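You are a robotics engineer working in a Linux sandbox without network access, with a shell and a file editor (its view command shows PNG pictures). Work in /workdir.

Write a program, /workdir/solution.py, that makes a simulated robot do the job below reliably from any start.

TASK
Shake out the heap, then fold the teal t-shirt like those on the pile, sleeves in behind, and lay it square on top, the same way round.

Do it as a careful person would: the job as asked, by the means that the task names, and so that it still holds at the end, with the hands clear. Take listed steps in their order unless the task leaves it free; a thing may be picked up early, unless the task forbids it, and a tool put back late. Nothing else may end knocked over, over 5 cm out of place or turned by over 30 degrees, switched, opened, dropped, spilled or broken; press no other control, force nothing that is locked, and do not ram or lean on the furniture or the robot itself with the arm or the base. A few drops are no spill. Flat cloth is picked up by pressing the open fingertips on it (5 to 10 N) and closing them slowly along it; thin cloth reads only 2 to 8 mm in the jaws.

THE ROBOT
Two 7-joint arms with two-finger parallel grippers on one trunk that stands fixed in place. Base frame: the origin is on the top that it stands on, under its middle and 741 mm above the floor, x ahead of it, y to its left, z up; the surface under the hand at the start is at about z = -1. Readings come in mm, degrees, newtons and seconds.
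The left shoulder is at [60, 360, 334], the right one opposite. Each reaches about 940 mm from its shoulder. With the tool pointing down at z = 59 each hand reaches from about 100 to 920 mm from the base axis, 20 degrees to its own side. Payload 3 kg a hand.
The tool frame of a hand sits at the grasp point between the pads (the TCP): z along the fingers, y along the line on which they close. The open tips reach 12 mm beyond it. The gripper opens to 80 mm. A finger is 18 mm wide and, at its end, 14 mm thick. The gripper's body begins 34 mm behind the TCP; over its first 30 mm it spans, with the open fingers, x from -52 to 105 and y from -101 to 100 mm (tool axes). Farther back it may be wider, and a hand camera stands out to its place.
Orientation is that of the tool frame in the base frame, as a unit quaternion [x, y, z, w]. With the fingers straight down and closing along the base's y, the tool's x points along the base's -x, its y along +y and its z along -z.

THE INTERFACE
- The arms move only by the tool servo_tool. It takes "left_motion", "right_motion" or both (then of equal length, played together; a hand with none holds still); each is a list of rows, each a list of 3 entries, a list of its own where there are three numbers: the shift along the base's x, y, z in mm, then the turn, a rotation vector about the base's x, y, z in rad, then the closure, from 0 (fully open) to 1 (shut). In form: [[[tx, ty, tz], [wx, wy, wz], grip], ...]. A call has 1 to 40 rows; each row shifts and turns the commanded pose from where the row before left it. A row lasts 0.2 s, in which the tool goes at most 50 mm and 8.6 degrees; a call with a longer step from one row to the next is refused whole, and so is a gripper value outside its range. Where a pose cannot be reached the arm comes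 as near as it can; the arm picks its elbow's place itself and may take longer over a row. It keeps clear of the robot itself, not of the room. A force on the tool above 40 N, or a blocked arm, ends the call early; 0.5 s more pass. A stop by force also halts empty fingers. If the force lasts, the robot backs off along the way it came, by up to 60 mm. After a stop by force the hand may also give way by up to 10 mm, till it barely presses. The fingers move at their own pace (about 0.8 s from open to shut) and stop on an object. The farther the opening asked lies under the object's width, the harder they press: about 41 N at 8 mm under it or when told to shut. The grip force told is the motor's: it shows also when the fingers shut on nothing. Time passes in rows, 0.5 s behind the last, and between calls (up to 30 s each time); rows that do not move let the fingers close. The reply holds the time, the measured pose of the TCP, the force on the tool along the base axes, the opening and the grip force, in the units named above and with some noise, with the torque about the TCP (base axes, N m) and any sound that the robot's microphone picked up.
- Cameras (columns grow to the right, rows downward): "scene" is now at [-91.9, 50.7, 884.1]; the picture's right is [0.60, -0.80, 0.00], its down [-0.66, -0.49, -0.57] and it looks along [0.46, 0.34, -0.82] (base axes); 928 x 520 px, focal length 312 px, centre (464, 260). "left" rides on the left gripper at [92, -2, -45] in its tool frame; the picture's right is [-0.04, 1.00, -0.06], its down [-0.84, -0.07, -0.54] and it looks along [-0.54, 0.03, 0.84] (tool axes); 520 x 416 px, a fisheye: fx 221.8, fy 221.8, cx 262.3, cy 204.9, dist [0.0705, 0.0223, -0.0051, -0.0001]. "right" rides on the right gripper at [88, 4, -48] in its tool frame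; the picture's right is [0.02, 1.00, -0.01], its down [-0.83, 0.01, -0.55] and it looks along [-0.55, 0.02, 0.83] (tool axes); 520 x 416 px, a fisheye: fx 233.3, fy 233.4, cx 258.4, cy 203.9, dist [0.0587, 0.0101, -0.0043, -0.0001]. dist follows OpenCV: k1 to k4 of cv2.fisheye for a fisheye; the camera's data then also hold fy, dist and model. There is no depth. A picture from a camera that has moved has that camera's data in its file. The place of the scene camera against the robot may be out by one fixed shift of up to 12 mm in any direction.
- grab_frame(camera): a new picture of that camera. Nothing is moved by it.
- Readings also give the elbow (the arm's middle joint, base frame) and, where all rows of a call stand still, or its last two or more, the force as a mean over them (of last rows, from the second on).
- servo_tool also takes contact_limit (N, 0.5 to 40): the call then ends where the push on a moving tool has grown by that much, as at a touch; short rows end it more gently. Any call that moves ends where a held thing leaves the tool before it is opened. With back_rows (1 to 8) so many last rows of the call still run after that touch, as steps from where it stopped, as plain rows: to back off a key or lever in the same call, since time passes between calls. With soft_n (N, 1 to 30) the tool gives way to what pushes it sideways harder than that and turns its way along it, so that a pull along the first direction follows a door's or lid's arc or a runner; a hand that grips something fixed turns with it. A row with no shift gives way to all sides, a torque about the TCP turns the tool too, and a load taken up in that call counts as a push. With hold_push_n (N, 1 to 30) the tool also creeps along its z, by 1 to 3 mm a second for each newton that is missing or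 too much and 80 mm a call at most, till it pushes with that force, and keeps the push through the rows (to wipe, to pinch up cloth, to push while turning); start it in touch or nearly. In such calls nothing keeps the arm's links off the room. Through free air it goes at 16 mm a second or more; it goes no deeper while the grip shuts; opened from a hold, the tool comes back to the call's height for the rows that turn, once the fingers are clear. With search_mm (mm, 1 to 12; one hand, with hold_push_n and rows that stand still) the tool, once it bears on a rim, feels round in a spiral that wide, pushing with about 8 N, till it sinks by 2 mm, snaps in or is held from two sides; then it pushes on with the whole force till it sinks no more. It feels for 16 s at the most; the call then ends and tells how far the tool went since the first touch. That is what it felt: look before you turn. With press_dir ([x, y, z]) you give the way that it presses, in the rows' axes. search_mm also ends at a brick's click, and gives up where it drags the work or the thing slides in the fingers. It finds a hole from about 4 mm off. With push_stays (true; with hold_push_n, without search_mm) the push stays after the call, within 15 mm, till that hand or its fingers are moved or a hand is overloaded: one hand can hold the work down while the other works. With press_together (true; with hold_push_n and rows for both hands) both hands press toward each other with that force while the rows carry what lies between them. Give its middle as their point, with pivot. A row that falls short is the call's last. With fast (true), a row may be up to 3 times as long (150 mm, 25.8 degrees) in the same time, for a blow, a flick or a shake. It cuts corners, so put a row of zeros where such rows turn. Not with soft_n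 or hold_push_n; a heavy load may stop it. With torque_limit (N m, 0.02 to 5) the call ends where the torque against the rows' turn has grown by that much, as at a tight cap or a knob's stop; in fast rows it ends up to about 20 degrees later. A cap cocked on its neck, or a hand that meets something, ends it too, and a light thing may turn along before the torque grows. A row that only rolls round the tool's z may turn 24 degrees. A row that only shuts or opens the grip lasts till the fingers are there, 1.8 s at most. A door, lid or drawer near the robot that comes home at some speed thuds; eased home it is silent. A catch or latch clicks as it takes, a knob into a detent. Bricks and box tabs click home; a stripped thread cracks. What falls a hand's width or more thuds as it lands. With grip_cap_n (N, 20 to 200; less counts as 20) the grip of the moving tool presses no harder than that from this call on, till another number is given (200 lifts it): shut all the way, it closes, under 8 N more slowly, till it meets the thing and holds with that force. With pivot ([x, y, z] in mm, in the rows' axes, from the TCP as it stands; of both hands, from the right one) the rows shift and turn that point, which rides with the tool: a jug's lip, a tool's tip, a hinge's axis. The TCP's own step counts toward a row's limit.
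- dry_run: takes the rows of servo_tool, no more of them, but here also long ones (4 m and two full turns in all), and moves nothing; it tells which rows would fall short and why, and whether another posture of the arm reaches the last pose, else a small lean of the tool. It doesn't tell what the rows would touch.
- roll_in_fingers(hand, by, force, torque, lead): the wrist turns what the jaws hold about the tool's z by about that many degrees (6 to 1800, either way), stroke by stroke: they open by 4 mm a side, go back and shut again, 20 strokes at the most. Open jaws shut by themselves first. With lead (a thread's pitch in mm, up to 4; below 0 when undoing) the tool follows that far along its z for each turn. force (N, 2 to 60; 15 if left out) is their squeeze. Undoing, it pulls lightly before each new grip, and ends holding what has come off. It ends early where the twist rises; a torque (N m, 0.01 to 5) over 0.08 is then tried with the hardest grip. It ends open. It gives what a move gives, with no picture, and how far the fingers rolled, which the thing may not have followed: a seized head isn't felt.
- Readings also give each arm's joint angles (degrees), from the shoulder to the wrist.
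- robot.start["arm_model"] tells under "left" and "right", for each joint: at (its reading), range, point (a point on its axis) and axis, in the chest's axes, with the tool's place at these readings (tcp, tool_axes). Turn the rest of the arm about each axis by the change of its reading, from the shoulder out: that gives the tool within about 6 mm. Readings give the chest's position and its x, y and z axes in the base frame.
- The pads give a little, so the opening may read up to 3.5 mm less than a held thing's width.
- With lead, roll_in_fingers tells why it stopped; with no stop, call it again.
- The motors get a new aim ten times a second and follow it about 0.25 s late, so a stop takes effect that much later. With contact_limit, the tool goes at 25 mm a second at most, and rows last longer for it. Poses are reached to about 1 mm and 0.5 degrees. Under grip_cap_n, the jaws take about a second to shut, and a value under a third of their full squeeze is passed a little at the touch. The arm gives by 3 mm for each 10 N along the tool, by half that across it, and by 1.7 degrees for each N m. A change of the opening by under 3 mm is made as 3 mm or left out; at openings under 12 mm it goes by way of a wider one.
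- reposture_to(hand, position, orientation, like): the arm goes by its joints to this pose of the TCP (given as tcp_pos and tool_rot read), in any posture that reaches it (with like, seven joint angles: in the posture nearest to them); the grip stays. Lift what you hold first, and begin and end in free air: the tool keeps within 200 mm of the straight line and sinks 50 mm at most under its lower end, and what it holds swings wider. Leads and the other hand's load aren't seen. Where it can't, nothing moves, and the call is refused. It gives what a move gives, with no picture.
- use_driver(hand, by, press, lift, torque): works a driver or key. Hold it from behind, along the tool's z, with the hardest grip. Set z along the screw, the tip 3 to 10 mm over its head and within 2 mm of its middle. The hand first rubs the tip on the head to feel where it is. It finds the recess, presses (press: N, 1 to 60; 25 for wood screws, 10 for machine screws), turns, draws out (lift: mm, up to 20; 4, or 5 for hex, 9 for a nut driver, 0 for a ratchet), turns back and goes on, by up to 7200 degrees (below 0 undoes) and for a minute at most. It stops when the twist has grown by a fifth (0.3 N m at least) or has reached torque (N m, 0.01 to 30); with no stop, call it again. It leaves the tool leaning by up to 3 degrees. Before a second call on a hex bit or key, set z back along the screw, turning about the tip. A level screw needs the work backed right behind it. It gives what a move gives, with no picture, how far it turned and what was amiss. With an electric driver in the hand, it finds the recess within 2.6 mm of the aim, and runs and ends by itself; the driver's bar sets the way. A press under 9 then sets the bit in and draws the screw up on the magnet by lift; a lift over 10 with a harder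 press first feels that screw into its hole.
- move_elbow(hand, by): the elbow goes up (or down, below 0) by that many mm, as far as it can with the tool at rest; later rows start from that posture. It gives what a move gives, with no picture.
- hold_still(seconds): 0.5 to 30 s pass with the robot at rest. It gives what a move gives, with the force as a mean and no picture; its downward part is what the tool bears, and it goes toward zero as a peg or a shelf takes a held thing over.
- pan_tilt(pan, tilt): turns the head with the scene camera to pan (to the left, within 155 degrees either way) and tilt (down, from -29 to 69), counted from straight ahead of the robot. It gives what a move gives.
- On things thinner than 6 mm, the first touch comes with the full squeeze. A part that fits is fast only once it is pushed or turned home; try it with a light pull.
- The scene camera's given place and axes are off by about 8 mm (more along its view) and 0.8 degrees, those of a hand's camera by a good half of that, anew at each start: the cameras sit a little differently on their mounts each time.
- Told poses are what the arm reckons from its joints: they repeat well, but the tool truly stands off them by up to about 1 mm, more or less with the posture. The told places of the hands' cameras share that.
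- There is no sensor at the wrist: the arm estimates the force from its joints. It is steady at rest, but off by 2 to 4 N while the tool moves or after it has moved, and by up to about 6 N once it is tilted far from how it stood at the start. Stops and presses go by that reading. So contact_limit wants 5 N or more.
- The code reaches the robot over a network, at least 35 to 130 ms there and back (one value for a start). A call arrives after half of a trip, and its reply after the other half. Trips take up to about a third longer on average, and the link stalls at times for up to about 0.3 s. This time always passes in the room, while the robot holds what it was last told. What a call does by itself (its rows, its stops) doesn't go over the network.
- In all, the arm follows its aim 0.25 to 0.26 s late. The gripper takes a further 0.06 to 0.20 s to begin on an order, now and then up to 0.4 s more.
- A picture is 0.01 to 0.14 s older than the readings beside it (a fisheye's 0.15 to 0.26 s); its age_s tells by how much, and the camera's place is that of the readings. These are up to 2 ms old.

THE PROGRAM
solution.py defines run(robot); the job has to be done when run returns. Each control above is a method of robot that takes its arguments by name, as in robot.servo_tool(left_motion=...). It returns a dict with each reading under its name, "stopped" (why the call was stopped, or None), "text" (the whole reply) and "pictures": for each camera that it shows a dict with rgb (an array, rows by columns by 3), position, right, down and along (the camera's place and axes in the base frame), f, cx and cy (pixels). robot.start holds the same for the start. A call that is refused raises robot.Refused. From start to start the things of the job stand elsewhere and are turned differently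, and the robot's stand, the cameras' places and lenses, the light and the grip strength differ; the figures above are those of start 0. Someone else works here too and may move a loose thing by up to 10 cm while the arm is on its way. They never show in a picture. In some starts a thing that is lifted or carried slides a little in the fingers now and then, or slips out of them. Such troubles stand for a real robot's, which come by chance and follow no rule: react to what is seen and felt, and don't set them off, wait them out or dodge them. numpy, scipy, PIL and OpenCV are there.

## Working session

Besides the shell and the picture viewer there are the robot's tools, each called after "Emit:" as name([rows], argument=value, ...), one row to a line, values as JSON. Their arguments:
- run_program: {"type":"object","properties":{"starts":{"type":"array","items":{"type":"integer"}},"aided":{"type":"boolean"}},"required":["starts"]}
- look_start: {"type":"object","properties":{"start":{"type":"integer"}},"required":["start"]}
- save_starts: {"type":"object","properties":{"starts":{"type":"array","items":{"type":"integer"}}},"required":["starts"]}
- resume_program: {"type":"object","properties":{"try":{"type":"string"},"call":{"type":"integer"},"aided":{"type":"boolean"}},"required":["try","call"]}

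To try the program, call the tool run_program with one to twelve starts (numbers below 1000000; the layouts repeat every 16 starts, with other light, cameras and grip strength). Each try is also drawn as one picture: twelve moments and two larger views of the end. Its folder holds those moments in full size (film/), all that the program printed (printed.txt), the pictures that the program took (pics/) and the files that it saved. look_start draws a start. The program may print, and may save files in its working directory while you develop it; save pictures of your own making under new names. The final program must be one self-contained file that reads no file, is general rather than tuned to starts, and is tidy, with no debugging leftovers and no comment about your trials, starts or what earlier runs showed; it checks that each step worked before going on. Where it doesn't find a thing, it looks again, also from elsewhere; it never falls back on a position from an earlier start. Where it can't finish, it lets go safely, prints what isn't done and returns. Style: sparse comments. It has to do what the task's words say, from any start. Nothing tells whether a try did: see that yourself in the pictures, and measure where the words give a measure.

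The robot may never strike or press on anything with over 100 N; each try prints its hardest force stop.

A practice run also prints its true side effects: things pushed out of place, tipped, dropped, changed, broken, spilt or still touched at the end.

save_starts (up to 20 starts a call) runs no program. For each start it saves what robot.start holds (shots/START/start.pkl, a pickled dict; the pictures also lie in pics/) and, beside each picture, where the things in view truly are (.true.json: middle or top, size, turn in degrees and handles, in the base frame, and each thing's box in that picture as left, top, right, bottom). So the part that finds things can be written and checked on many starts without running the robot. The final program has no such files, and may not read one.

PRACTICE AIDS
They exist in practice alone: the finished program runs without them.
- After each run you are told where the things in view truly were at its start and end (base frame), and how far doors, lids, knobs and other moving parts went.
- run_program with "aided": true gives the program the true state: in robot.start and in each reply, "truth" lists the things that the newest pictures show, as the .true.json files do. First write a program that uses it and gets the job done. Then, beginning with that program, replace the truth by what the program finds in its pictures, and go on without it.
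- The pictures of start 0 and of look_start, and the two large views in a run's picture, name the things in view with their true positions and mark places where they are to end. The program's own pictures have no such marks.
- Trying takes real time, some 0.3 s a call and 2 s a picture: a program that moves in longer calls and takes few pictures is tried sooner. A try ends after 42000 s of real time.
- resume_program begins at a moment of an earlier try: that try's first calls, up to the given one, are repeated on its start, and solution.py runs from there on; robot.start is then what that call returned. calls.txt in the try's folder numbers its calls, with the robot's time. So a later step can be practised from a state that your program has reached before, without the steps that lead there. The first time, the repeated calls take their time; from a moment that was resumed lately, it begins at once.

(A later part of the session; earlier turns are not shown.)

View /tmp/a.png

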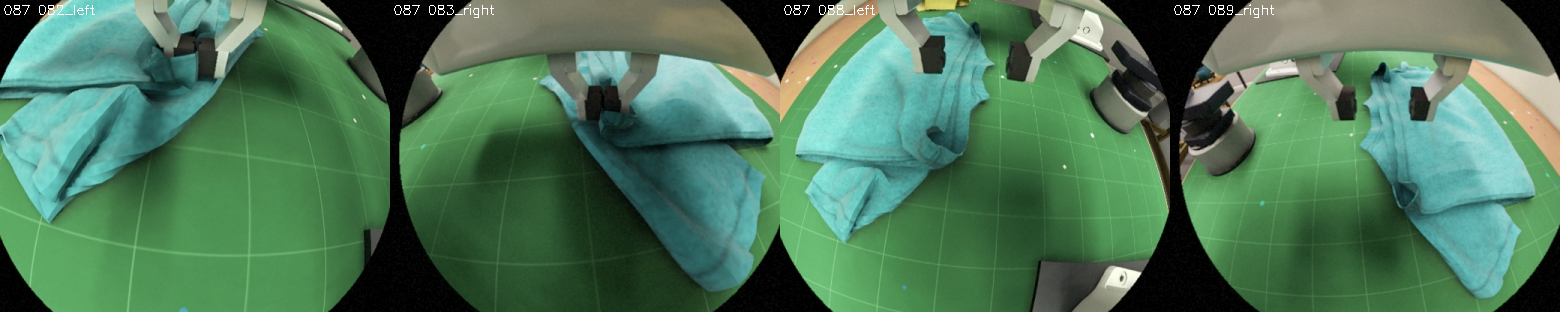

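```bash
cd /workdir && cat src/c_job.py
```

```text
# ---------------------------------------------------------------- the job

LEDGE = 122.0  # bare table between the mat and the wall
SHIRT_LENGTH = 405.0  # hem to collar
JAWS = 44.0  # opening for a pinch
LOOKOUT = np.array([350.0, 50.0])  # between the arms


class Job:
    def __init__(self, robot):
        self.robot, self.arms = robot, Arms(robot)
        self.table = 0.0
        self.wall = None
        self.laid, self.tried = [], []  # pairs of corners
        self.doubted = []

    # ---- poses and looks

    def pose(self, hand, xy, height, yaw, pitch=0.0, gap=None):
        xy, out = np.asarray(xy, float), bearing(hand, xy)
        extra = least_lean(hand, xy, height) - pitch * np.cos(np.radians(yaw - out))
        return np.r_[xy, self.table + height], tilt(max(extra, 0), out + 180) * tool(yaw, pitch), gap

    def room(self, pose):
        """How far the hand stays from the wall."""
        if self.wall is None:
            return np.inf
        return -self.wall.local((pose[0] + pose[1].apply(HULL))[:, :2])[:, 0].max()

    def off_wall(self, pose, least):
        short = least - self.room(pose)
        if short > 0: note("off_wall", least, short)  # DBG
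        return (pose[0] - np.r_[short * self.wall.axes[0], 0], *pose[1:]) if short > 0 else pose

    def route(self, hand, goal):
        """Poses to a goal in the air, curving round the arm's own base."""
        start = self.arms.shifted(hand)
        a, b = (bearing(hand, p[0]) for p in (start, goal))
        base = np.r_[SHOULDER[hand], 0]
        (p, r), (q, s) = ((spin(-t).apply(e[0] - base), spin(-t) * e[1]) for t, e in ((a, start), (b, goal)))
        mid = -45 if hand == "left" else 45  # middle of the wrist's range
        u, v = (mid + wrap(heading(e.apply([0, 1, 0])) - 90 - mid) for e in (r, s))
        r, s = spin(-u) * r, spin(-v) * s
        way = []
        for k in np.linspace(0, 1, 7)[1:-1]:
            swing = spin(a + k * (b - a))
            lean = Rot.from_rotvec(k * (s * r.inv()).as_rotvec()) * r
            way.append((base + swing.apply(p + k * (q - p)), swing * spin(u + k * (v - u)) * lean, goal[2]))
        return [self.off_wall(pose, min(self.room(start), self.room(goal), 50)) for pose in way] + [goal]

    def travel(self, hand, goal):
        arms = self.arms
        if length(goal[0] - arms.place(hand)) > 5 or (goal[1] * arms.turn(hand).inv()).magnitude() > 0.05:
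            arms.straighten(hand, 80)
            arms.go({hand: self.route(hand, goal)})

    def park(self, hand):
        out = 12 if hand == "left" else -15
        self.travel(hand, self.pose(hand, SHOULDER[hand] + 300 * unit(out), 330, out))
        self.arms.straighten(hand)

    def look(self, hand, xy, height, yaw=0.0, pitch=22.0):
        """A picture with that hand's camera over a place."""
        turn = tool(yaw, pitch)
        tcp = np.r_[xy, height] - turn.apply([90, 0, -46])
        self.travel(hand, self.off_wall(self.pose(hand, tcp[:2], tcp[2], yaw, pitch, 80), 25))
        self.arms.straighten(hand)
        return self.arms.picture(hand)

    def overview(self, height=4.0):
        self.park("left")
        return Plan(self.look("right", LOOKOUT, 430), self.table + height, (400, 100), 560)

    def shirt_in(self, plan, near, within):
        for mask in plan.cloths:
            if length(plan.xy[mask].mean(0) - near) < within:
                return mask
        raise Rumpled("the shirt is not where it was")

    def survey(self):
        """Finds the mat, its height and the wall behind it."""
        self.robot.pan_tilt(pan=6, tilt=52)
        self.park("left")
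        for aside in (0, 150, 300):
            pic = self.look("right", LOOKOUT - (0, aside), 430)
            plan = Plan(pic, self.table, (400, 100), 560)
            if find_mat(plan) is not None:
                break
        else:
            raise Setback("the mat was not found")
        clear = ndimage.distance_transform_edt(closed(plan.mat, 20)) * RES
        spot = plan.xy.reshape(-1, 2)[np.argmax(np.minimum(clear, 150) - 0.1 * length(plan.xy - (380, 0)))]
        self.feel_table(spot)
        rim = find_mat(Plan(pic, self.table, (400, 100), 560), 0)
        angle, offset = straight_edge(rim[(rim[:, 0] > 380) & (np.abs(rim[:, 1] - 80) < 330)], 0, 25)
        self.wall = Frame((offset + LEDGE) * unit(angle), angle)
        self.mat = cv2.convexHull(rim.astype(np.float32))
        note("survey", self.table, "wall", angle, offset)  # DBG
        dbg.show("survey", plan, [self.wall.world(-LEDGE, y) for y in range(-300, 400, 50)])  # DBG

    def choose_place(self, plan):
        """A work place between the arms, clear of what else lies on the mat."""
        inside = (plan.xy[..., 0] > 260) & (plan.xy[..., 1] < 0) & (self.wall.local(plan.xy)[..., 0] < -LEDGE - 20)
        free = closed(opened(np.any([plan.mat, plan.teal] + plan.cloths, 0), 10), 20)
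        things = plan.xy[opened(inside & ~free, 25)]
        self.work = Frame((500, np.clip(things[:, 1].max(initial=-400) + 275, 35, 140)), 0.4 * self.wall.angle)
        note("work", self.work.origin)  # DBG

    def feel_table(self, xy):
        yaw = bearing("right", xy)
        self.arms.go({"right": [self.pose("right", xy, h, yaw, gap=JAWS) for h in (150, 31)]})
        if not self.arms.go({"right": [self.pose("right", xy, -14, yaw)]}, step=1.2, contact_limit=7):
            raise Setback("the table was not felt")
        self.table = self.arms.place("right")[2] - 12
        self.arms.go({"right": [self.pose("right", xy, 160, yaw)]})

    def over_pile(self, shift=0.0):
        yaw = bearing("left", self.pile.origin)
        return self.look("left", self.pile.origin + shift * unit(yaw - 90), 330, yaw, 28)

    def pile_level(self):
        """A picture from above the pile and, with a second one, its height over the mat."""
        pics = [self.over_pile(110), self.over_pile()]
        plan = Plan(pics[1], self.table, self.pile.origin, 330)
        mat = plan.xy[ndimage.binary_erosion(closed(plan.mat, 15), iterations=4)]
        if len(mat) > 2000:
            error = level_of(pics, mat, self.table + np.arange(-16, 17)) - self.table
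            pics = [dict(pic, position=np.subtract(pic["position"], (0, 0, error))) for pic in pics]
            note("error", error)  # DBG
        along, across = np.mgrid[-90:40:2, -65:65:2].reshape(2, -1)
        return pics[1], level_of(pics, self.pile.world(along, across), self.table + np.arange(10, 150)) - self.table

    def measure_pile(self):
        for out in (90, 65, 120, 40):
            xy = SHOULDER["left"] + 270 * unit(out)
            found = find_pile(Plan(self.look("left", xy, 400, out, 28), self.table + 25, xy, 400))
            if found:
                self.pile = found[0]
                pic, self.pile_top = self.pile_level()
                if self.locate_pile(pic):
                    return
        raise Setback("the pile was not found")

    def locate_pile(self, pic):
        plan = Plan(pic, self.table + self.pile_top - 12, self.pile.origin, 260)
        found = find_pile(plan)
        if found:
            self.pile, self.long, self.wide = found
            self.side = np.sign(self.pile.local(SHOULDER["left"])[1])
            self.art = self.pile.local(find_print(Plan(pic, self.table + self.pile_top, self.pile.origin, 200))[0])
            note("pile", self.art, self.pile.origin, self.pile.angle, self.long, self.wide, self.pile_top)  # DBG
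        dbg.show("pile", plan)  # DBG
        return found is not None

    def find_shirt(self):
        """The shirt's outline, seen from straight above, or None."""
        def others(plan):
            middles = [plan.xy[mask].mean(0) for mask in plan.cloths]
            return [m for m in middles if length(m - self.pile.origin) > 130 and self.wall.local(m)[0] < 0]

        plan = self.overview()
        self.choose_place(plan)
        middles = others(plan)
        if not middles or length(middles[0] - LOOKOUT) > 110:
            self.park("right")
            for xy in middles[:1] + [SHOULDER["left"] + 330 * unit(a) for a in (0, -50, 45)]:
                for _ in range(3):
                    pic = self.look("left", xy, 330, np.clip(bearing("left", xy), -30, 60), 16)
                    plan = Plan(pic, self.table + 4, xy, 420)
                    middles = others(plan)
                    if not middles or length(middles[0] - xy) < 45:
                        break
                    xy = middles[0]
                if middles:
                    break
            else:
                return None
        dbg.show("shirt", plan)  # DBG
        return plan.outline(self.shirt_in(plan, middles[0], 1))

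    # ---- taking hold

    def grip_pose(self, hand, xy, wanted):
        """The pose nearest to a wanted yaw in which both fingertips just bear on the cloth."""
        out, need = bearing(hand, xy), least_lean(hand, xy, 15)
        options = []
        for yaw in wanted + np.arange(-180, 180, 5):
            off = abs(wrap(yaw - out))
            least = need / max(np.cos(np.radians(off)), 0.05)
            for pitch in (max(least, 0), -22):
                c, s = unit(abs(pitch))
                pose = (np.r_[xy, self.table + 12 * c + 9 * s + 3], tool(yaw, pitch), JAWS)
                if off <= 100 and least <= pitch <= 40 and self.room(pose) > 10 and stretch(hand, pose) < 712:
                    options.append((abs(wrap(yaw - wanted)) + 0.5 * abs(pitch) + 3 * max(pitch - 22, 0), pose))
        if not options:
            raise Setback("the cloth lies where no hand can take it")
        return min(options, key=lambda option: option[0])[1]

    def pinch(self, grips, above=70.0, creep=(0, 0)):
        """grips: hand -> (pose, heading into the cloth or None). The inner finger stays put."""
        for hand in sorted(grips, reverse=True):
            self.travel(hand, self.hover(hand, grips[hand][0], above))
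        for missed in range(3):
            ways = {}
            for hand, ((p, turn, gap), inward) in grips.items():
                axis = np.r_[turn.apply([0, 1, 0])[:2], 0]
                slide = axis * (0 if inward is None else np.round(axis[:2] @ unit(inward))) * (gap / 2 - 2)
                low = p + missed * np.r_[creep, -1.2]
                ways[hand] = [(low + (0, 0, z), turn, gap) for z in (30, 12, 6, 2, 0)]
                ways[hand] += [(low + k * slide + (0, 0, 0.6 * k), turn, gap * (1 - k))
                               for k in (*np.linspace(0, 1, 7)[1:], 1)]
            self.arms.go(ways)
            grips = {h: g for h, g in grips.items() if not self.arms.holds(h)}
            if not grips:
                return
        raise Setback("the fingers closed on nothing")

    def hover(self, hand, pose, above):
        p, turn, gap = pose
        out = bearing(hand, p)
        have = np.degrees(np.arcsin(-turn.apply([0, 0, 1])[:2] @ unit(out)))
        extra = max(least_lean(hand, p[:2], p[2] + above) - have, 0)
        return p + (0, 0, above), tilt(extra, out + 180) * turn, gap

    def rise(self, *hands, by=100.0):
        self.arms.go({h: [self.hover(h, self.arms.shifted(h), by)] for h in hands})

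    def let_go(self):
        """Lets what is held down on the mat, opens the hands and lifts them clear."""
        arms = self.arms
        held = [h for h in HANDS if arms.holds(h)]
        with suppress(Setback, self.robot.Refused):
            if len(held) == 1 and (arms.place(held[0])[2] > 160 or depth_in(self.mat, [arms.place(held[0])[:2]]) < 0):
                self.trail(held[0], 480)
            elif held:
                arms.go({h: [self.hover(h, arms.shifted(h), min(60 - arms.place(h)[2], 0))] for h in held})
        for hand in HANDS:
            with suppress(Setback, self.robot.Refused):
                arms.go({hand: [arms.shifted(hand, gap=60)]})
                self.rise(hand, by=max(220 - arms.place(hand)[2], 0))

    # ---- spreading out

    def abreast(self, frame, half, *stops, yaw=0.0, gap=None):
        """Ways for both hands side by side; stops are (along, height, pitch)."""
        return {h: [self.pose(h, frame.world(a, s * half), z, frame.angle - s * yaw, pitch, gap)
                    for a, z, pitch in stops] for h, s in zip(HANDS, (1, -1))}

    def span(self):
        return length((self.arms.place("left") - self.arms.place("right"))[:2]) / 2

    def farthest(self, frame, half, pitch):
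        poses = self.abreast(frame, half, (0, 60, pitch))
        return min(self.room(way[0]) for way in poses.values()) - 14

    def nearest(self, frame, half, radius):
        along = np.arange(-350.0, 0)
        reach = [length(frame.world(along, s * half + 0 * along) - SHOULDER[h]) for h, s in zip(HANDS, (1, -1))]
        return along[np.argmax(np.min(reach, 0) > radius)]

    def draw_taut(self, height):
        """Parts the hands until the pull stops them twice at the same width."""
        reached = 0
        for _ in range(5):
            self.arms.go(self.abreast(self.work, 270, (-110, height, 0)), step=5, contact_limit=5)
            before, reached = reached, self.span()
            note("taut", reached)  # DBG
            if abs(reached - before) < 8:
                break
            self.arms.go(self.abreast(self.work, reached - 16, (-110, height, 0)))
        return reached - 5

    def hang(self, height, least, spread):
        """Lifts the cloth between the hands over the work place, draws it taut and shakes it."""
        arms = self.arms
        self.rise(*HANDS, by=170)
        arms.go(self.abreast(self.work, max(self.span(), least), (-110, height, 0)))
        for hand in HANDS:
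            arms.straighten(hand)
        half = self.draw_taut(height) if spread else self.span()
        beats = [(-110, height + z, 0) for z in (0, 70, 70, 0, 0, 70, 70, 0, 0)]
        arms.go(self.abreast(self.work, half - 2, *beats), step=140, fast=True)
        return half

    def trail(self, hand, height):
        """Carries the held cloth at that height to the work place and draws it out across it."""
        self.rise(hand, by=height - self.arms.place(hand)[2])
        side = 1 if hand == "left" else -1
        stops = [(self.work.world(-130, 70 + side * across), min(z, height))
                 for across, z in ((130, height), (130, 330), (-110, 90), (-170, 35))]
        way = [self.pose(hand, xy, z, bearing(hand, xy)) for xy, z in stops]
        self.travel(hand, way[0])
        self.arms.go({hand: way[1:]})

    def fetch(self, xy, floor=0.0):
        """Brings the shirt to the work place by one pinch; over the mat it may slide."""
        arms = self.arms
        hand = "left" if xy[1] > -60 else "right"
        self.park(other(hand))
        p, turn, gap = self.hover(hand, self.grip_pose(hand, xy, bearing(hand, xy)), floor)
        self.travel(hand, self.hover(hand, (p, turn, gap), 150))
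        on_mat = depth_in(self.mat, [xy]) > 10
        if not on_mat:
            arms.go({hand: [(p + (0, 0, 70), turn, gap)]})
            arms.go({hand: [(p, turn, gap)]}, step=2, contact_limit=6)
< truncated lines 309-435 >
...or n in necks if n is not None]
        if not necks:
            return fold, None, 0
        along, across = np.mean(necks, 0)
        return fold, fold - way * along, min(sleeves + across * np.array([way, -way]))

    def fold_hem(self):
        """Spreads the shirt face down by its hem and brings the hem up to the collar."""
        hem, outline = self.free_hem()
        arms, work = self.arms, self.work
        left, right = sorted(hem, key=lambda c: -c[1])
        body = Frame((left + right) / 2, heading(hem[1] - hem[0]) + 90)
        across = heading(left - right)
        insets = [15 * body.axes[0] - 22 * s * unit(across) for s in (1, -1)]
        self.park("left")
        self.pinch({h: (self.grip_pose(h, c + inset, across - turn), heading(inset))
                    for h, c, inset, turn in zip(HANDS, (left, right), insets, (180, 0))})
        here, aside = work.local(body.origin)
        half, way, collar = max(self.span(), 134), 1, None
        if dbg.var("full", 0): aside = 999  # DBG
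        if abs(wrap(body.angle - work.angle - 180)) < 30 and abs(aside) < 90:
            depth = min(body.local(outline)[np.abs(body.local(outline)[:, 1]) < 80, 0].max() - 35, 280)
            foot = max(here + 8 - 0.85 * depth, self.nearest(work, half, 195))
            self.draw(half, [(here - 22, 40)], aside)
            self.draw(half, [(foot - 20, depth), (foot - 15, 300)])
            fold, collar, sleeve = self.lay_out(half, foot - 20, 300, 1)
        for _ in range(2):
            if collar is not None and sleeve > 172:
                break
            half = self.hang(450, 125, False)
            way = -1 if self.print_shows(work, -110, 450) else 1
            if dbg.var("full", 0) == 2: way = -1  # DBG
            first = self.nearest(work, half, 195) if way > 0 else min(self.farthest(work, half, -20), 100)
            self.draw(half, [(first, 450), (first, 410), (first + 40 * way, 370), (first + 80 * way, 320)])
            fold, collar, sleeve = self.lay_out(half, first + 80 * way, 320, way)
        if collar is None or sleeve <= 172:
            self.shake_out()
            self.tried = 2 * self.laid
            raise Setback("the collar and sleeves did not lie flat")
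        end = collar + way * (2 * self.long - SHIRT_LENGTH + 37)
        stops = [(end + way * min(a, way * (fold - end) + 30), z, 0)
                 for a, z in ((165, 170), (130, 155), (95, 135), (60, 105), (30, 70), (0, 28))]
        arms.go(self.abreast(work, half, *stops, yaw=85))
        arms.go({h: [arms.shifted(h, gap=36)] for h in HANDS})
        stops = [(end - way * a, z, 0) for a, z in ((20, 28), (40, 32), (40, 110))]
        arms.go(self.abreast(work, half, *stops, yaw=85))
        self.shirt = Frame(work.world(fold, 0), work.angle + 90 + 90 * way)

    def folded_outline(self, height):
        plan = self.overview(height)
        dbg.show({8: "halved", 10: "side", 12: "packet"}[height], plan)  # DBG
        return plan.outline(self.shirt_in(plan, self.shirt.world(100, 0), 200))

    def fold_first_side(self):
        """Measures the halved shirt and folds in the side that the pile has toward the arm."""
        outline, angle = self.folded_outline(8), self.shirt.angle
        back = outline[(outline - outline.mean(0)) @ unit(angle) < 0]
        facing, offset = straight_edge(back, angle + 180, 20)
        frame = Frame(offset * unit(facing), facing - 180)
        along, across = frame.local(outline).T
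        band = across[(along > 12) & (along < 35)]
        frame = Frame(frame.world(0, (band.min() + band.max()) / 2), frame.angle)
        neck, _ = find_neck(frame.local(outline))
        if abs(neck[0] - self.long) > 32 or np.ptp(band) < 290:
            note("halved", neck, np.ptp(band))  # DBG
            raise Rumpled("the shirt did not lie flat")
        self.shirt = Frame(frame.world(0, 0.67 * neck[1]), frame.angle)
        local = self.shirt.local(outline)
        cuff = local[np.argmax(local @ (0.3, self.side))]
        note("halved", frame.origin, frame.angle, "neck", neck, self.long, "body", np.ptp(band), cuff)  # DBG
        self.waist = neck[0] / 2
        arms, side, inward = self.arms, self.side, self.shirt.angle - 90 * self.side
        hand = "left" if unit(inward)[1] < 0 else "right"
        along, reach = cuff[0] - 23, abs(cuff[1])
        crease = self.wide / 2 - dbg.var("near", 14) + 0.25 * max(225 - reach, 0)
        self.lay_over(hand, wrap(self.shirt.angle, 180), (along, side * (reach - 28)),
                      (along - 5, side * (2 * crease + 38 - reach)), 32)
        if arms.gap(hand) < 2.4:  # one layer of a sleeve has slack in it
            along, out = self.seen_beside(hand, -50, 20)
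            slack = out[(along > 15) & (along < 70)].max(initial=0) - crease - 12
            note("jaws", crease + slack + 12)  # DBG
            arms.go({hand: [arms.shifted(hand, np.r_[np.clip(2 * slack, 8, 64) * unit(inward), 0])]}, step=15)
        arms.go({hand: [arms.shifted(hand, gap=32)]})
        sweep = np.r_[35 * unit(inward), 0]
        arms.go({hand: [arms.shifted(hand, by) for by in (sweep / 2, sweep, sweep + (0, 0, 90))]})

    def lay_over(self, hand, yaw, start, end, height):
        """Pinches a cuff and carries it over the shirt in an arc."""
        frame, side = self.shirt, np.sign(start[1])
        self.park(other(hand))
        p, turn, gap = self.grip_pose(hand, frame.world(*start), wrap(yaw, 180) + 15 * side)
        turn = turn * spin(yaw - wrap(yaw, 180))
        self.pinch({hand: ((p, turn, gap), frame.angle - 90 * side)}, above=100)
        start = frame.local(self.arms.place(hand)[:2])
        self.arms.go({hand: [self.pose(hand, frame.world(*(start + k * (end - start))),
                                       16 + k * (height - 16) + 85 * np.sin(np.pi * k), yaw + side * (15 - 27 * k))
                             for k in np.linspace(0.1, 1, 10)]})

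    def seen_beside(self, hand, along, height):
        """The shirt's points, along it and out to its first side, as the free hand sees them."""
        frame, free = self.shirt, other(hand)
        xy = frame.world(along, frame.local(self.arms.place(hand)[:2])[1]) + (0, 230 if free == "left" else -230)
        plan = Plan(self.look(free, xy, 400), self.table + height, frame.world(self.waist, 0), 300)
        dbg.show("packet", plan)  # DBG
        self.park(free)
        parts = blobs(opened(plan.teal, 10), 1500)
        if not parts:
            raise Rumpled("the shirt was not seen")
        return (frame.local(plan.xy[np.any(parts, 0)]) * (1, self.side)).T

    def fold_second_side(self):
        """Lays the second cuff by the first fold and, pinning it with one finger, takes both."""
        arms, frame, side = self.arms, self.shirt, self.side
        self.park("right")
        if not self.locate_pile(self.pile_level()[0]):
            self.measure_pile()
        along, across = frame.local(self.folded_outline(10)).T
        out = side * across
        crease = np.median(out[(out > 0) & (along > 60) & (along < 160)])
        line = np.clip(along[np.argmax(0.3 * along - out)] - 12, self.waist - 5, self.waist + 14)
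        reach = -np.mean(out[(out < 0) & (np.abs(along - line) < 6)])
        note("crease", crease, np.array([line, reach]))  # DBG
        if not (50 < crease < 115 and 165 < reach < 295):
            raise Rumpled("the first side did not fold over")
        pin = side * (crease - dbg.var("pin", 77))
        self.lay_over("left", frame.angle, (line, -side * (reach - dbg.var("bite", 8))), (self.waist, pin), 60)

        def pinning(height, lean, gap):
            turn = tilt(lean, frame.angle - 90 * side) * tool(frame.angle)
            tip = np.r_[frame.world(self.waist, pin), self.table + height]
            return tip - turn.apply([0, -side * gap / 2, 12]), turn, gap

        arms.go({"left": [pinning(h, -18, 0) for h in (36, 24, 18, 15)]})
        arms.go({"left": [pinning(15, -18, gap) for gap in np.linspace(12, 80, 9)]
                 + [pinning(13, lean, 80) for lean in (-12, -6, 0, 4, 7)]})
        p, turn, _ = pinning(13, 7, 80)
        arms.go({"left": [(p + (0, 0, 3 * k), turn, 80 * (1 - k)) for k in (*np.linspace(0, 1, 10), 1)]})
        dbg.FRAME[:] = frame.world(self.waist, 0), frame.angle  # DBG
        _, out = self.seen_beside("left", self.waist, 12)
        note("packet", 2 * self.waist, crease - out.min())  # DBG
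        if not 50 < -out.min(initial=0) < 135:
            raise Rumpled("the second side did not fold over")

    # ---- stacking

    def on_pile(self, along, out, height, lean, gap=None):
        """A pose over the pile; out counts away from the arm, which the fingers lean toward."""
        xy = self.pile.world(along, -self.side * out)
        turn = tilt(lean, self.pile.angle + 90 * self.side) * tool(self.pile.angle)
        return np.r_[xy, self.table + self.pile_top + height], turn, gap

    def stack(self):
        """Raises the folded shirt by the held edge and turns it over onto the pile."""
        arms = self.arms
        if not arms.holds("left"):
            raise Rumpled("the folded shirt is not in the fingers")
        dbg.FRAME[:] = self.pile.origin, self.pile.angle  # DBG
        inward = self.shirt.angle - 90 * self.side
        p, turn, _ = arms.shifted("left")
        arms.go({"left": [(p + np.r_[by * unit(inward), up], tilt(-lean, inward) * turn, None)
                          for by, up, lean in ((2, 28, 4), (14, 63, 12), (36, 98, 19), (58, 123, 22), (90, 258, 22))]})
        self.lay_on_pile()

    def lay_on_pile(self):
        """Sets the hanging edge on the pile's near side and tips the held edge over to the far side."""
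        def way(*stops):
            return {"left": [self.on_pile(dbg.var("skew", 0.07) * out - 2, out, z, lean) for out, z, lean in stops]}

        arms = self.arms
        self.travel("left", self.hover("left", self.on_pile(0, 90, 260, 0), 0))
        arms.go(way((4, 230, 35), (-26, 210, 45), (-56, 190, 55), (-81, 170, 60)))
        arms.state = self.robot.hold_still(seconds=0.8)
        arms.go(way((-81, 142, 60), (-81, 125, 60), (-68, 117, 60), (-46, 112, 60), (-21, 102, 58),
                    (6, 85, 52), (23, 66, 45)))
        arms.go({"left": [arms.shifted("left", gap=40)]})
        dbg.truth(arms.state)  # DBG
        arms.go(way((135, 150, 45)), step=149, fast=True)  # a slow finger would drag the edge along

    def inspect(self):
        """How the top shirt's print lies off the pile's, how much of it shows, and the overhang."""
        pic, top = self.pile_level()
        plan = Plan(pic, self.table + self.pile_top + 5, self.pile.origin, 260)
        dbg.pile("top", self, plan)  # DBG
        local = self.pile.local(plan.outline(self.shirt_in(plan, self.pile.origin, 130)))
        overhang = np.max(np.abs(local) - (self.long / 2, self.wide / 2))
        if top < self.pile_top + 8:
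            if overhang < 35:
                raise Rumpled("the shirt is not on the pile")
            top = self.pile_top + 15
        middle, shown = find_print(Plan(pic, self.table + top, self.pile.origin, 200))
        along, across = self.pile.local(middle) - self.art
        note("print", along, -self.side * across, "shown", float(100 * shown), "over", overhang, "top", top - self.pile_top)  # DBG
        return along, -self.side * across, shown, overhang

    def lean_at(self, out):
        return max(12, least_lean("left", self.pile.world(0, -self.side * out), 70) - 3)

    def draw_top(self, start, by):
        """Pinches the top shirt and draws it that far away from the arm."""
        arms, way, lean = self.arms, np.sign(by), self.lean_at(start + min(by, 0))

        def at(out, z, gap=None):
            return self.on_pile(-8, start + out, z, lean, gap)

        self.travel("left", self.hover("left", at(0, 25, JAWS), 70))
        for z in (24, 19, 15):
            arms.go({"left": [at(0, z + up, JAWS) for up in (25, 12, 0)]
                     + [at(0, z + k, JAWS * (1 - k)) for k in (*np.linspace(0, 1, 6)[1:], 1)]})
            if arms.gap("left") > 4:  # more than the uppermost layer
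                break
        arms.go({"left": [at(k * by, z) for k, z in ((0.1, 39), (0.35, 47), (0.65, 45), (0.9, 37), (1, 31))]})
        arms.go({"left": [arms.shifted("left", gap=40)]})
        arms.go({"left": [self.hover("left", at(by + way * d, z), 0) for d, z in ((20, 33), (40, 37), (40, 90))]})

    def pat(self):
        """Pats the top shirt flat with the open fingers."""
        yaw, top = self.pile.angle - 90 * self.side, self.table + self.pile_top
        way = []
        for out in (55, 0, -50):
            for along in (-40, 0, 40):
                xy = self.pile.world(along, -self.side * out)
                lean = max(least_lean("left", xy, self.pile_top + 60), 0) + 3
                if lean < 48:
                    way += [(np.r_[xy, top + z], tool(yaw, lean), 80) for z in (60, 33, 23, 14, 14, 60)]
        self.travel("left", self.hover("left", way[0], 50))
        self.arms.go({"left": way})
        self.rise("left")

    def square_up(self):
        for limit in (11, 17, 24):
            out = self.inspect()[1] + 3
            if abs(out) < limit:
                return
            if out < 0:
                gain = np.interp(self.lean_at(24), (12, 20), (0.6, 0.76))  # the top rolls on beyond the pull
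                self.draw_top(24, gain * min(-out, 72))
            else:
                self.draw_top(out - 20, -0.8 * out)

    def smooth(self):
        try:
            self.pat()
        except Setback:
            self.let_go()
        along, out, shown, overhang = self.inspect()
        if max(abs(along), abs(out)) > 30 or overhang > 35 or shown < 0.7:
            if dbg.var("redo", 0) == 0: return note("BAD")  # DBG
            raise Rumpled("the shirt does not lie square on the pile")


def run(robot):
    job = Job(robot)
    steps = [(job.survey, "finding the mat"), (job.measure_pile, "finding the pile"),
             (job.fold_hem, "shaking out and halving the shirt"), (job.fold_first_side, "folding the first side"),
             (job.fold_second_side, "folding the second side"), (job.stack, "laying it on the pile"),
             (job.square_up, "squaring it"), (job.smooth, "smoothing it")]
    at, failed = 0, []
    while at < len(steps) and len(failed) < dbg.var("setbacks", 10):
        try:
            steps[at][0]()
            at += 1
            if dbg.var("stop", 9) == at: return  # DBG
        except (Setback, robot.Refused) as trouble:
            note("SETBACK", trouble, __import__("traceback").format_exc())  # DBG
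            print(f"Setback in {steps[at][1]}: {trouble}")
            job.let_go()
            failed.append(at)
            if isinstance(trouble, Rumpled) or failed[-3:] == [at] * 3:
                at = min(at, 2)
    if at < len(steps):
        print("Not done:", ", ".join(name for _, name in steps[at:]))
    else:
        print("The shirt lies folded on the pile.")
```

```bash
cd /workdir && cat src/b_arms.py; cat dev/build.sh; cat dev/vars.json; cat dev/rep.py
```

```text
# ---------------------------------------------------------------- moving

# Outermost points of gripper, camera and wrist, in the tool frame.
HULL = np.array([(x, y, z) for x in (-30, 30) for y in (-102, 102) for z in (-34, -95)]
                + [(105, y, -55) for y in (-25, 25)] + [(-52, 0, -40), (0, -40, 12), (0, 40, 12)]
                + [(*(48 * unit(a)), -270) for a in range(0, 360, 45)], float)


def spin(degrees):
    return Rot.from_euler("z", degrees, degrees=True)


def tilt(degrees, toward):
    """The turn that swings downward fingers toward a heading."""
    return Rot.from_rotvec(np.r_[unit(toward - 90), 0] * np.radians(degrees))


def tool(yaw, pitch=0.0):
    """Fingers down with the camera behind the heading yaw; pitch lifts the camera."""
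    return tilt(pitch, yaw + 180) * spin(yaw) * Rot.from_quat([0, 1, 0, 0])


def other(hand):
    return "right" if hand == "left" else "left"


def bearing(hand, xy):
    return heading(np.asarray(xy[:2]) - SHOULDER[hand])


def stretch(hand, pose):
    """How far the wrist is from the shoulder."""
    x, y, z = pose[1].inv().apply(np.r_[SHOULDER[hand], 334] - pose[0])
    return np.hypot(np.hypot(x, y) - 88, z + 210)


def least_lean(hand, xy, z):
    """How far the fingers must point back at their own base for the elbow to reach."""
    leans = np.arange(-45.0, 75.0)
    c, s = unit(leans)
    out = length(xy - SHOULDER[hand]) + 210 * s - 88 * c
    tight = leans[np.hypot(np.maximum(out, 0), z + 210 * c + 88 * s - 334) < 240]
    return tight.max() + 1 if len(tight) else -45.0


class Arms:
    """Moves the hands through poses (position, rotation, finger gap or None)."""

    def __init__(self, robot):
        self.robot, self.state = robot, robot.start
        self.asked = {h: robot.start[h + "_finger_gap"] for h in HANDS}

    def place(self, hand):
        return np.array(self.state[hand + "_tcp_pos"], float)

    def turn(self, hand):
        return Rot.from_quat(self.state[hand + "_tool_rot"])

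    def gap(self, hand):
        return self.state[hand + "_finger_gap"]

    def holds(self, hand):
        return self.asked[hand] == 0 and 0.6 < self.gap(hand) < 35

    def shifted(self, hand, by=(0, 0, 0), gap=None):
        return self.place(hand) + by, self.turn(hand), gap

    def picture(self, camera):
        self.state = self.robot.hold_still(seconds=0.5)
        reply = self.robot.grab_frame(camera=camera)
        dbg.truth(reply)  # DBG
        return reply["pictures"][camera]

    def in_rows(self, ways, step):
        """One pose a row for each hand, in step with each other."""
        last = {h: (self.place(h), self.turn(h), self.asked[h]) for h in ways}
        rows = []
        for poses in zip(*ways.values()):
            legs = {h: (p - last[h][0], (r * last[h][1].inv()).as_rotvec(), last[h][2] if g is None else g)
                    for h, (p, r, g) in zip(ways, poses)}
            n = max(int(max(length(d) / step, length(w) / 0.14)) + 1 for d, w, _ in legs.values())
            for _ in range(n):
                last = {h: (last[h][0] + d / n, Rot.from_rotvec(w / n) * last[h][1], g)
                        for h, (d, w, g) in legs.items()}
                rows.append(last)
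        return rows

    def go(self, ways, step=45.0, **options):
        """Returns whether a touch ended the move; raises where it was cut short otherwise."""
        carrying = [h for h, way in ways.items() if self.holds(h) and not any(g for _, _, g in way)]
        rows = self.in_rows(ways, step)
        while rows:
            batch, motion = rows[:40], {}
            for h in ways:
                poses = [self.shifted(h)] + [row[h] for row in batch]
                motion[h + "_motion"] = [
                    [(b[0] - a[0]).tolist(), (b[1] * a[1].inv()).as_rotvec().tolist(),
                     float(np.clip(1 - b[2] / 80, 0, 1))] for a, b in zip(poses, poses[1:])]
            self.state = self.robot.servo_tool(**motion, **options)
            stopped = self.state["stopped"]
            number = re.search(r"row (\d+)", stopped or "")
            done = int(np.clip(int(number[1]), 1, len(batch))) if number else len(batch)
            self.asked.update({h: batch[done - 1][h][2] for h in ways})
            dbg.moved(self, ways, stopped)  # DBG
            if not all(self.holds(h) for h in carrying):
                raise Setback("the cloth slipped out of the fingers")
            if stopped and "left the tool" not in stopped:
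                if "contact_limit" in options and "blocked" not in stopped:
                    return True
                raise Setback(stopped)
            if not stopped and any(length(self.place(h) - batch[-1][h][0]) > 14 for h in ways):
                note(self.state["text"][:300])  # DBG
                raise Setback("an arm fell short of its pose")
            rest = rows[done:] or (rows[-1:] if stopped else [])
            rows = self.in_rows({h: [row[h] for row in rest] for h in ways}, step + 1)
        return False

    def straighten(self, hand, twist=20):
        """Brings a drifted elbow back over the line from the shoulder to the hand."""
        joints = self.state[hand + "_joint angles"]
        if abs(joints[2]) < twist and abs(joints[4]) < twist + 30:
            return
        sign = -1 if hand == "left" else 1
        out = bearing(hand, self.place(hand))
        yaw = heading(-self.turn(hand).apply([1, 0, 0]))
        like = [sign * out, 0, 0, joints[3], 0, 55, sign * wrap(out - yaw)]
        try:
            self.state = self.robot.reposture_to(hand=hand, position=self.place(hand).tolist(), like=like,
                                                 orientation=self.turn(hand).as_quat().tolist())
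        except self.robot.Refused:
            pass
        note("straighten", hand, joints, self.state[hand + "_joint angles"])  # DBG
cd /workdir && cat src/a_vision.py src/b_arms.py src/c_job.py > solution.py && python3 -c "import ast;ast.parse(open('/workdir/solution.py').read())"
{"setbacks":[2]}
def rep(f, a, b):
    p='/workdir/src/'+{'a':'a_vision','b':'b_arms','c':'c_job'}[f]+'.py'; s=open(p).read()
    assert s.count(a)==1, (s.count(a), a[:70]); open(p,'w').write(s.replace(a,b))
def between(f, a, z, b):
    p='/workdir/src/'+{'a':'a_vision','b':'b_arms','c':'c_job'}[f]+'.py'; s=open(p).read()
    assert s.count(a)==1, (s.count(a), a[:70]); i=s.index(a); j=s.index(z,i+1) if z else len(s); open(p,'w').write(s[:i]+b+s[j:])
```

```bash
cd /workdir && sed -n 295,442p src/c_job.py
```

```text
        self.arms.go({hand: way[1:]})

    def fetch(self, xy, floor=0.0):
        """Brings the shirt to the work place by one pinch; over the mat it may slide."""
        arms = self.arms
        hand = "left" if xy[1] > -60 else "right"
        self.park(other(hand))
        p, turn, gap = self.hover(hand, self.grip_pose(hand, xy, bearing(hand, xy)), floor)
        self.travel(hand, self.hover(hand, (p, turn, gap), 150))
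        on_mat = depth_in(self.mat, [xy]) > 10
        if not on_mat:
            arms.go({hand: [(p + (0, 0, 70), turn, gap)]})
            arms.go({hand: [(p, turn, gap)]}, step=2, contact_limit=6)
            p = arms.place(hand)
        self.pinch({hand: ((p, turn, gap), None)}, above=30)
        self.trail(hand, 60 if on_mat and xy[1] > self.work.origin[1] + 150 else 480)
        self.laid, self.tried = [], []
        arms.go({hand: [arms.shifted(hand, gap=46)]})
        self.rise(hand)

    def pick_corners(self, outline):
        """Two sharp corners far apart on the mat, and not a pair that was of no use."""
        tips = [c for c in corners(outline) if depth_in(self.mat, [c[0] + 24 * unit(c[1])]) > -10]
        pairs = []
        for a, b in permutations(tips, 2):
            apart = a[0] - b[0]
            reach = [length(c[0] - SHOULDER[h]) for h, c in zip(HANDS, (a, b))]
            if length(apart) > 200 and apart[1] > 0 and 140 < min(reach) <= max(reach) < 850:
                if not count_in(self.laid, (a[0], b[0])) and count_in(self.tried, (a[0], b[0])) < 3:
                    pairs.append((length(apart) + 2 * (a[2] + b[2]), a, b))
        return dict(zip(HANDS, max(pairs, key=lambda pair: pair[0])[1:])) if pairs else None

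    def check_corner(self, hand, outline, corner):
        """Looks from close by whether the cloth still lies as it was seen."""
        if any(length(corner - p) < 15 for p in self.doubted):
            return
        plan = Plan(self.arms.picture(hand), self.table + 4, corner, 42)
        depth, seen = depth_in(outline, plan.xy[::3, ::3].reshape(-1, 2)), (plan.teal | plan.pink)[::3, ::3].ravel()
        note("check", 100 * np.mean(seen[depth > 8]), 100 * np.mean(seen[depth < -14]))  # DBG
        if np.mean(seen[depth > 8]) < 0.4 or np.mean(seen[depth < -14]) > 0.4:
            self.doubted.append(corner)
            raise Setback("the shirt has moved")

    def take_corners(self, tips, outline):
        spots = {h: c[0] + 24 * unit(c[1]) for h, c in tips.items()}
        apart = spots["left"] - spots["right"]
        across = heading(apart)
        note("corners", spots["left"], spots["right"])  # DBG
        grips = {h: self.grip_pose(h, spots[h], across - turn) for h, turn in zip(HANDS, (135, 45))}
        away = SHOULDER["left"] + 310 * unit(max(bearing("left", spots["left"]), 12))
        self.travel("left", self.pose("left", away, 320, bearing("left", away)))
        self.travel("right", self.hover("right", grips["right"], 150))
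        self.check_corner("right", outline, tips["right"][0])
        self.pinch({"right": (grips["right"], tips["right"][1])}, above=150)
        if length(apart) < 300:  # the right hand makes room
            reach = spots["right"] - SHOULDER["right"]
            back = np.clip(240 - length(apart), 0, 25) * unit(across) + reach * max(1 - 790 / length(reach), 0)
            self.arms.go({"right": [self.pose("right", spots["right"] - back, 60, across, -25)]}, step=20)
        self.pinch({"left": (grips["left"], None)}, above=150, creep=-20 * unit(across))

    def shake_out(self):
        """Shakes the shirt by the held corners and draws it out on the mat."""
        arms = self.arms
        half = self.hang(430, 140, True)
        far = Frame(self.work.origin, self.wall.angle)
        start = min(self.farthest(far, half, -10), 100)
        end = max(self.nearest(self.work, half, 185), -290)
        there = self.abreast(far, half, (start - 30, 400, -10), (start, 330, -10), (start, 310, -10))
        back = self.abreast(self.work, half, (start - 200, 110, 0), (end + 40, 80, 0), (end, 30, 0))
        arms.go({h: there[h] + back[h] for h in HANDS}, step=40)
        self.laid, self.tried = [[self.work.world(end, side * (half + 20)) for side in (1, -1)]], []
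        arms.go({h: [arms.shifted(h, gap=46)] for h in HANDS})
        self.rise(*HANDS)

    def free_hem(self):
        """Shakes the shirt out until its hem lies free; gives the hem and the outline."""
        for _ in range(6):
            outline = self.find_shirt()
            if outline is None:
                along, out = self.inspect()[:2]
                self.fetch(self.pile.world(along, -self.side * (out + 25)), self.pile_top + 10)
                continue
            hem, tips = find_hem(outline), self.pick_corners(outline)
            if dbg.var("mess", 0) and not hasattr(self, "mat_"): tips = None; self.mat_ = self.mat; self.mat = self.mat * 0  # DBG
            if hem and count_in(self.tried, hem) < 2:
                self.tried.append(hem)
                return hem, outline
            if tips:
                self.tried.append([c[0] for c in tips.values()])
                self.take_corners(tips, outline)
                self.shake_out()
            else:
                tip = max(corners(outline), key=lambda c: c[2] - 0.2 * length(c[0] - self.work.world(-130, -100)))
                self.fetch(tip[0] + 24 * unit(tip[1]))
                self.mat = getattr(self, "mat_", self.mat)  # DBG
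        raise Setback("the hem did not come free")

    # ---- folding

    def print_shows(self, frame, along, height):
        """Whether the side of the hanging shirt that faces the robot is its front."""
        pic = self.arms.picture("scene")
        across, down = np.mgrid[-60:60:5, 190:330:5].reshape(2, -1)
        u, v = project(pic, np.c_[frame.world(along + 0 * across, across), self.table + height - down])
        pink = ndimage.map_coordinates(tints(pic["rgb"])[2], [v, u], order=0)
        note("pink", float(pink.mean() * 100))  # DBG
        return pink.mean() > 0.06

    def draw(self, half, stops, aside=0.0):
        """Moves the held hem through stops (along, height), the fingers leaning out near the wall."""
        frame = Frame(self.work.world(0, aside), self.work.angle)
        stops = [(a, z, -20 * np.clip((a + 60) / 80, 0, 1)) for a, z in stops]
        self.arms.go(self.abreast(frame, half, *stops), step=35)

    def lay_out(self, half, start, height, way):
        """Lays the hanging shirt flat, raises the hem again and looks at the rest."""
        near, far = self.nearest(self.work, half, 195), self.farthest(self.work, half, -20)
        last = np.clip(start + way * (height + 30), near, far)
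        short = max(height + 10 - abs(last - start), 0)
        self.draw(half, [(start + 80 * way, height - 10), (last - 45 * way, 85 + short), (last, 24 + 1.2 * short)])
        self.arms.picture("scene")  # DBG
        fold = max(last - 135 + short / 2, -50) if way > 0 else -190
        self.draw(half, [(np.clip(fold + 95 * way, near, far), 190)])
        self.arms.go(self.abreast(self.work, half, (fold + 30 * way, 205, 0), yaw=85), step=35)
        frame = Frame(self.work.world(fold, 0), self.work.angle + 90 + 90 * way)
        necks, sleeves = [], []
        for hand, side in zip(HANDS, (-way, way)):
            plan = Plan(self.arms.picture(hand), self.table + 4, frame.world(150, 0), 330)
            dbg.show("collar", plan)  # DBG
            if not plan.cloths:
                raise Setback("the shirt was not seen")
            local = frame.local(plan.outline(plan.cloths[0]))
            along, across = frame.local(plan.xy[plan.pink]).T
            face_up = np.sum((along > 0) & (np.abs(across) < 80)) * RES ** 2 > 1000
            if dbg.var("full", 0) == 2: face_up = False  # DBG
            neck, flat = find_neck(local)
            necks.append(neck if flat and not face_up else None)
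            sleeves.append(np.max(side * local[local[:, 0] > 40, 1], initial=0))
        note("collar", fold, necks, np.array(sleeves))  # DBG
        necks = [n for n in necks if n is not None]
        if not necks:
            return fold, None, 0
        along, across = np.mean(necks, 0)
        return fold, fold - way * along, min(sleeves + across * np.array([way, -way]))

    def fold_hem(self):
        """Spreads the shirt face down by its hem and brings the hem up to the collar."""
        hem, outline = self.free_hem()
```

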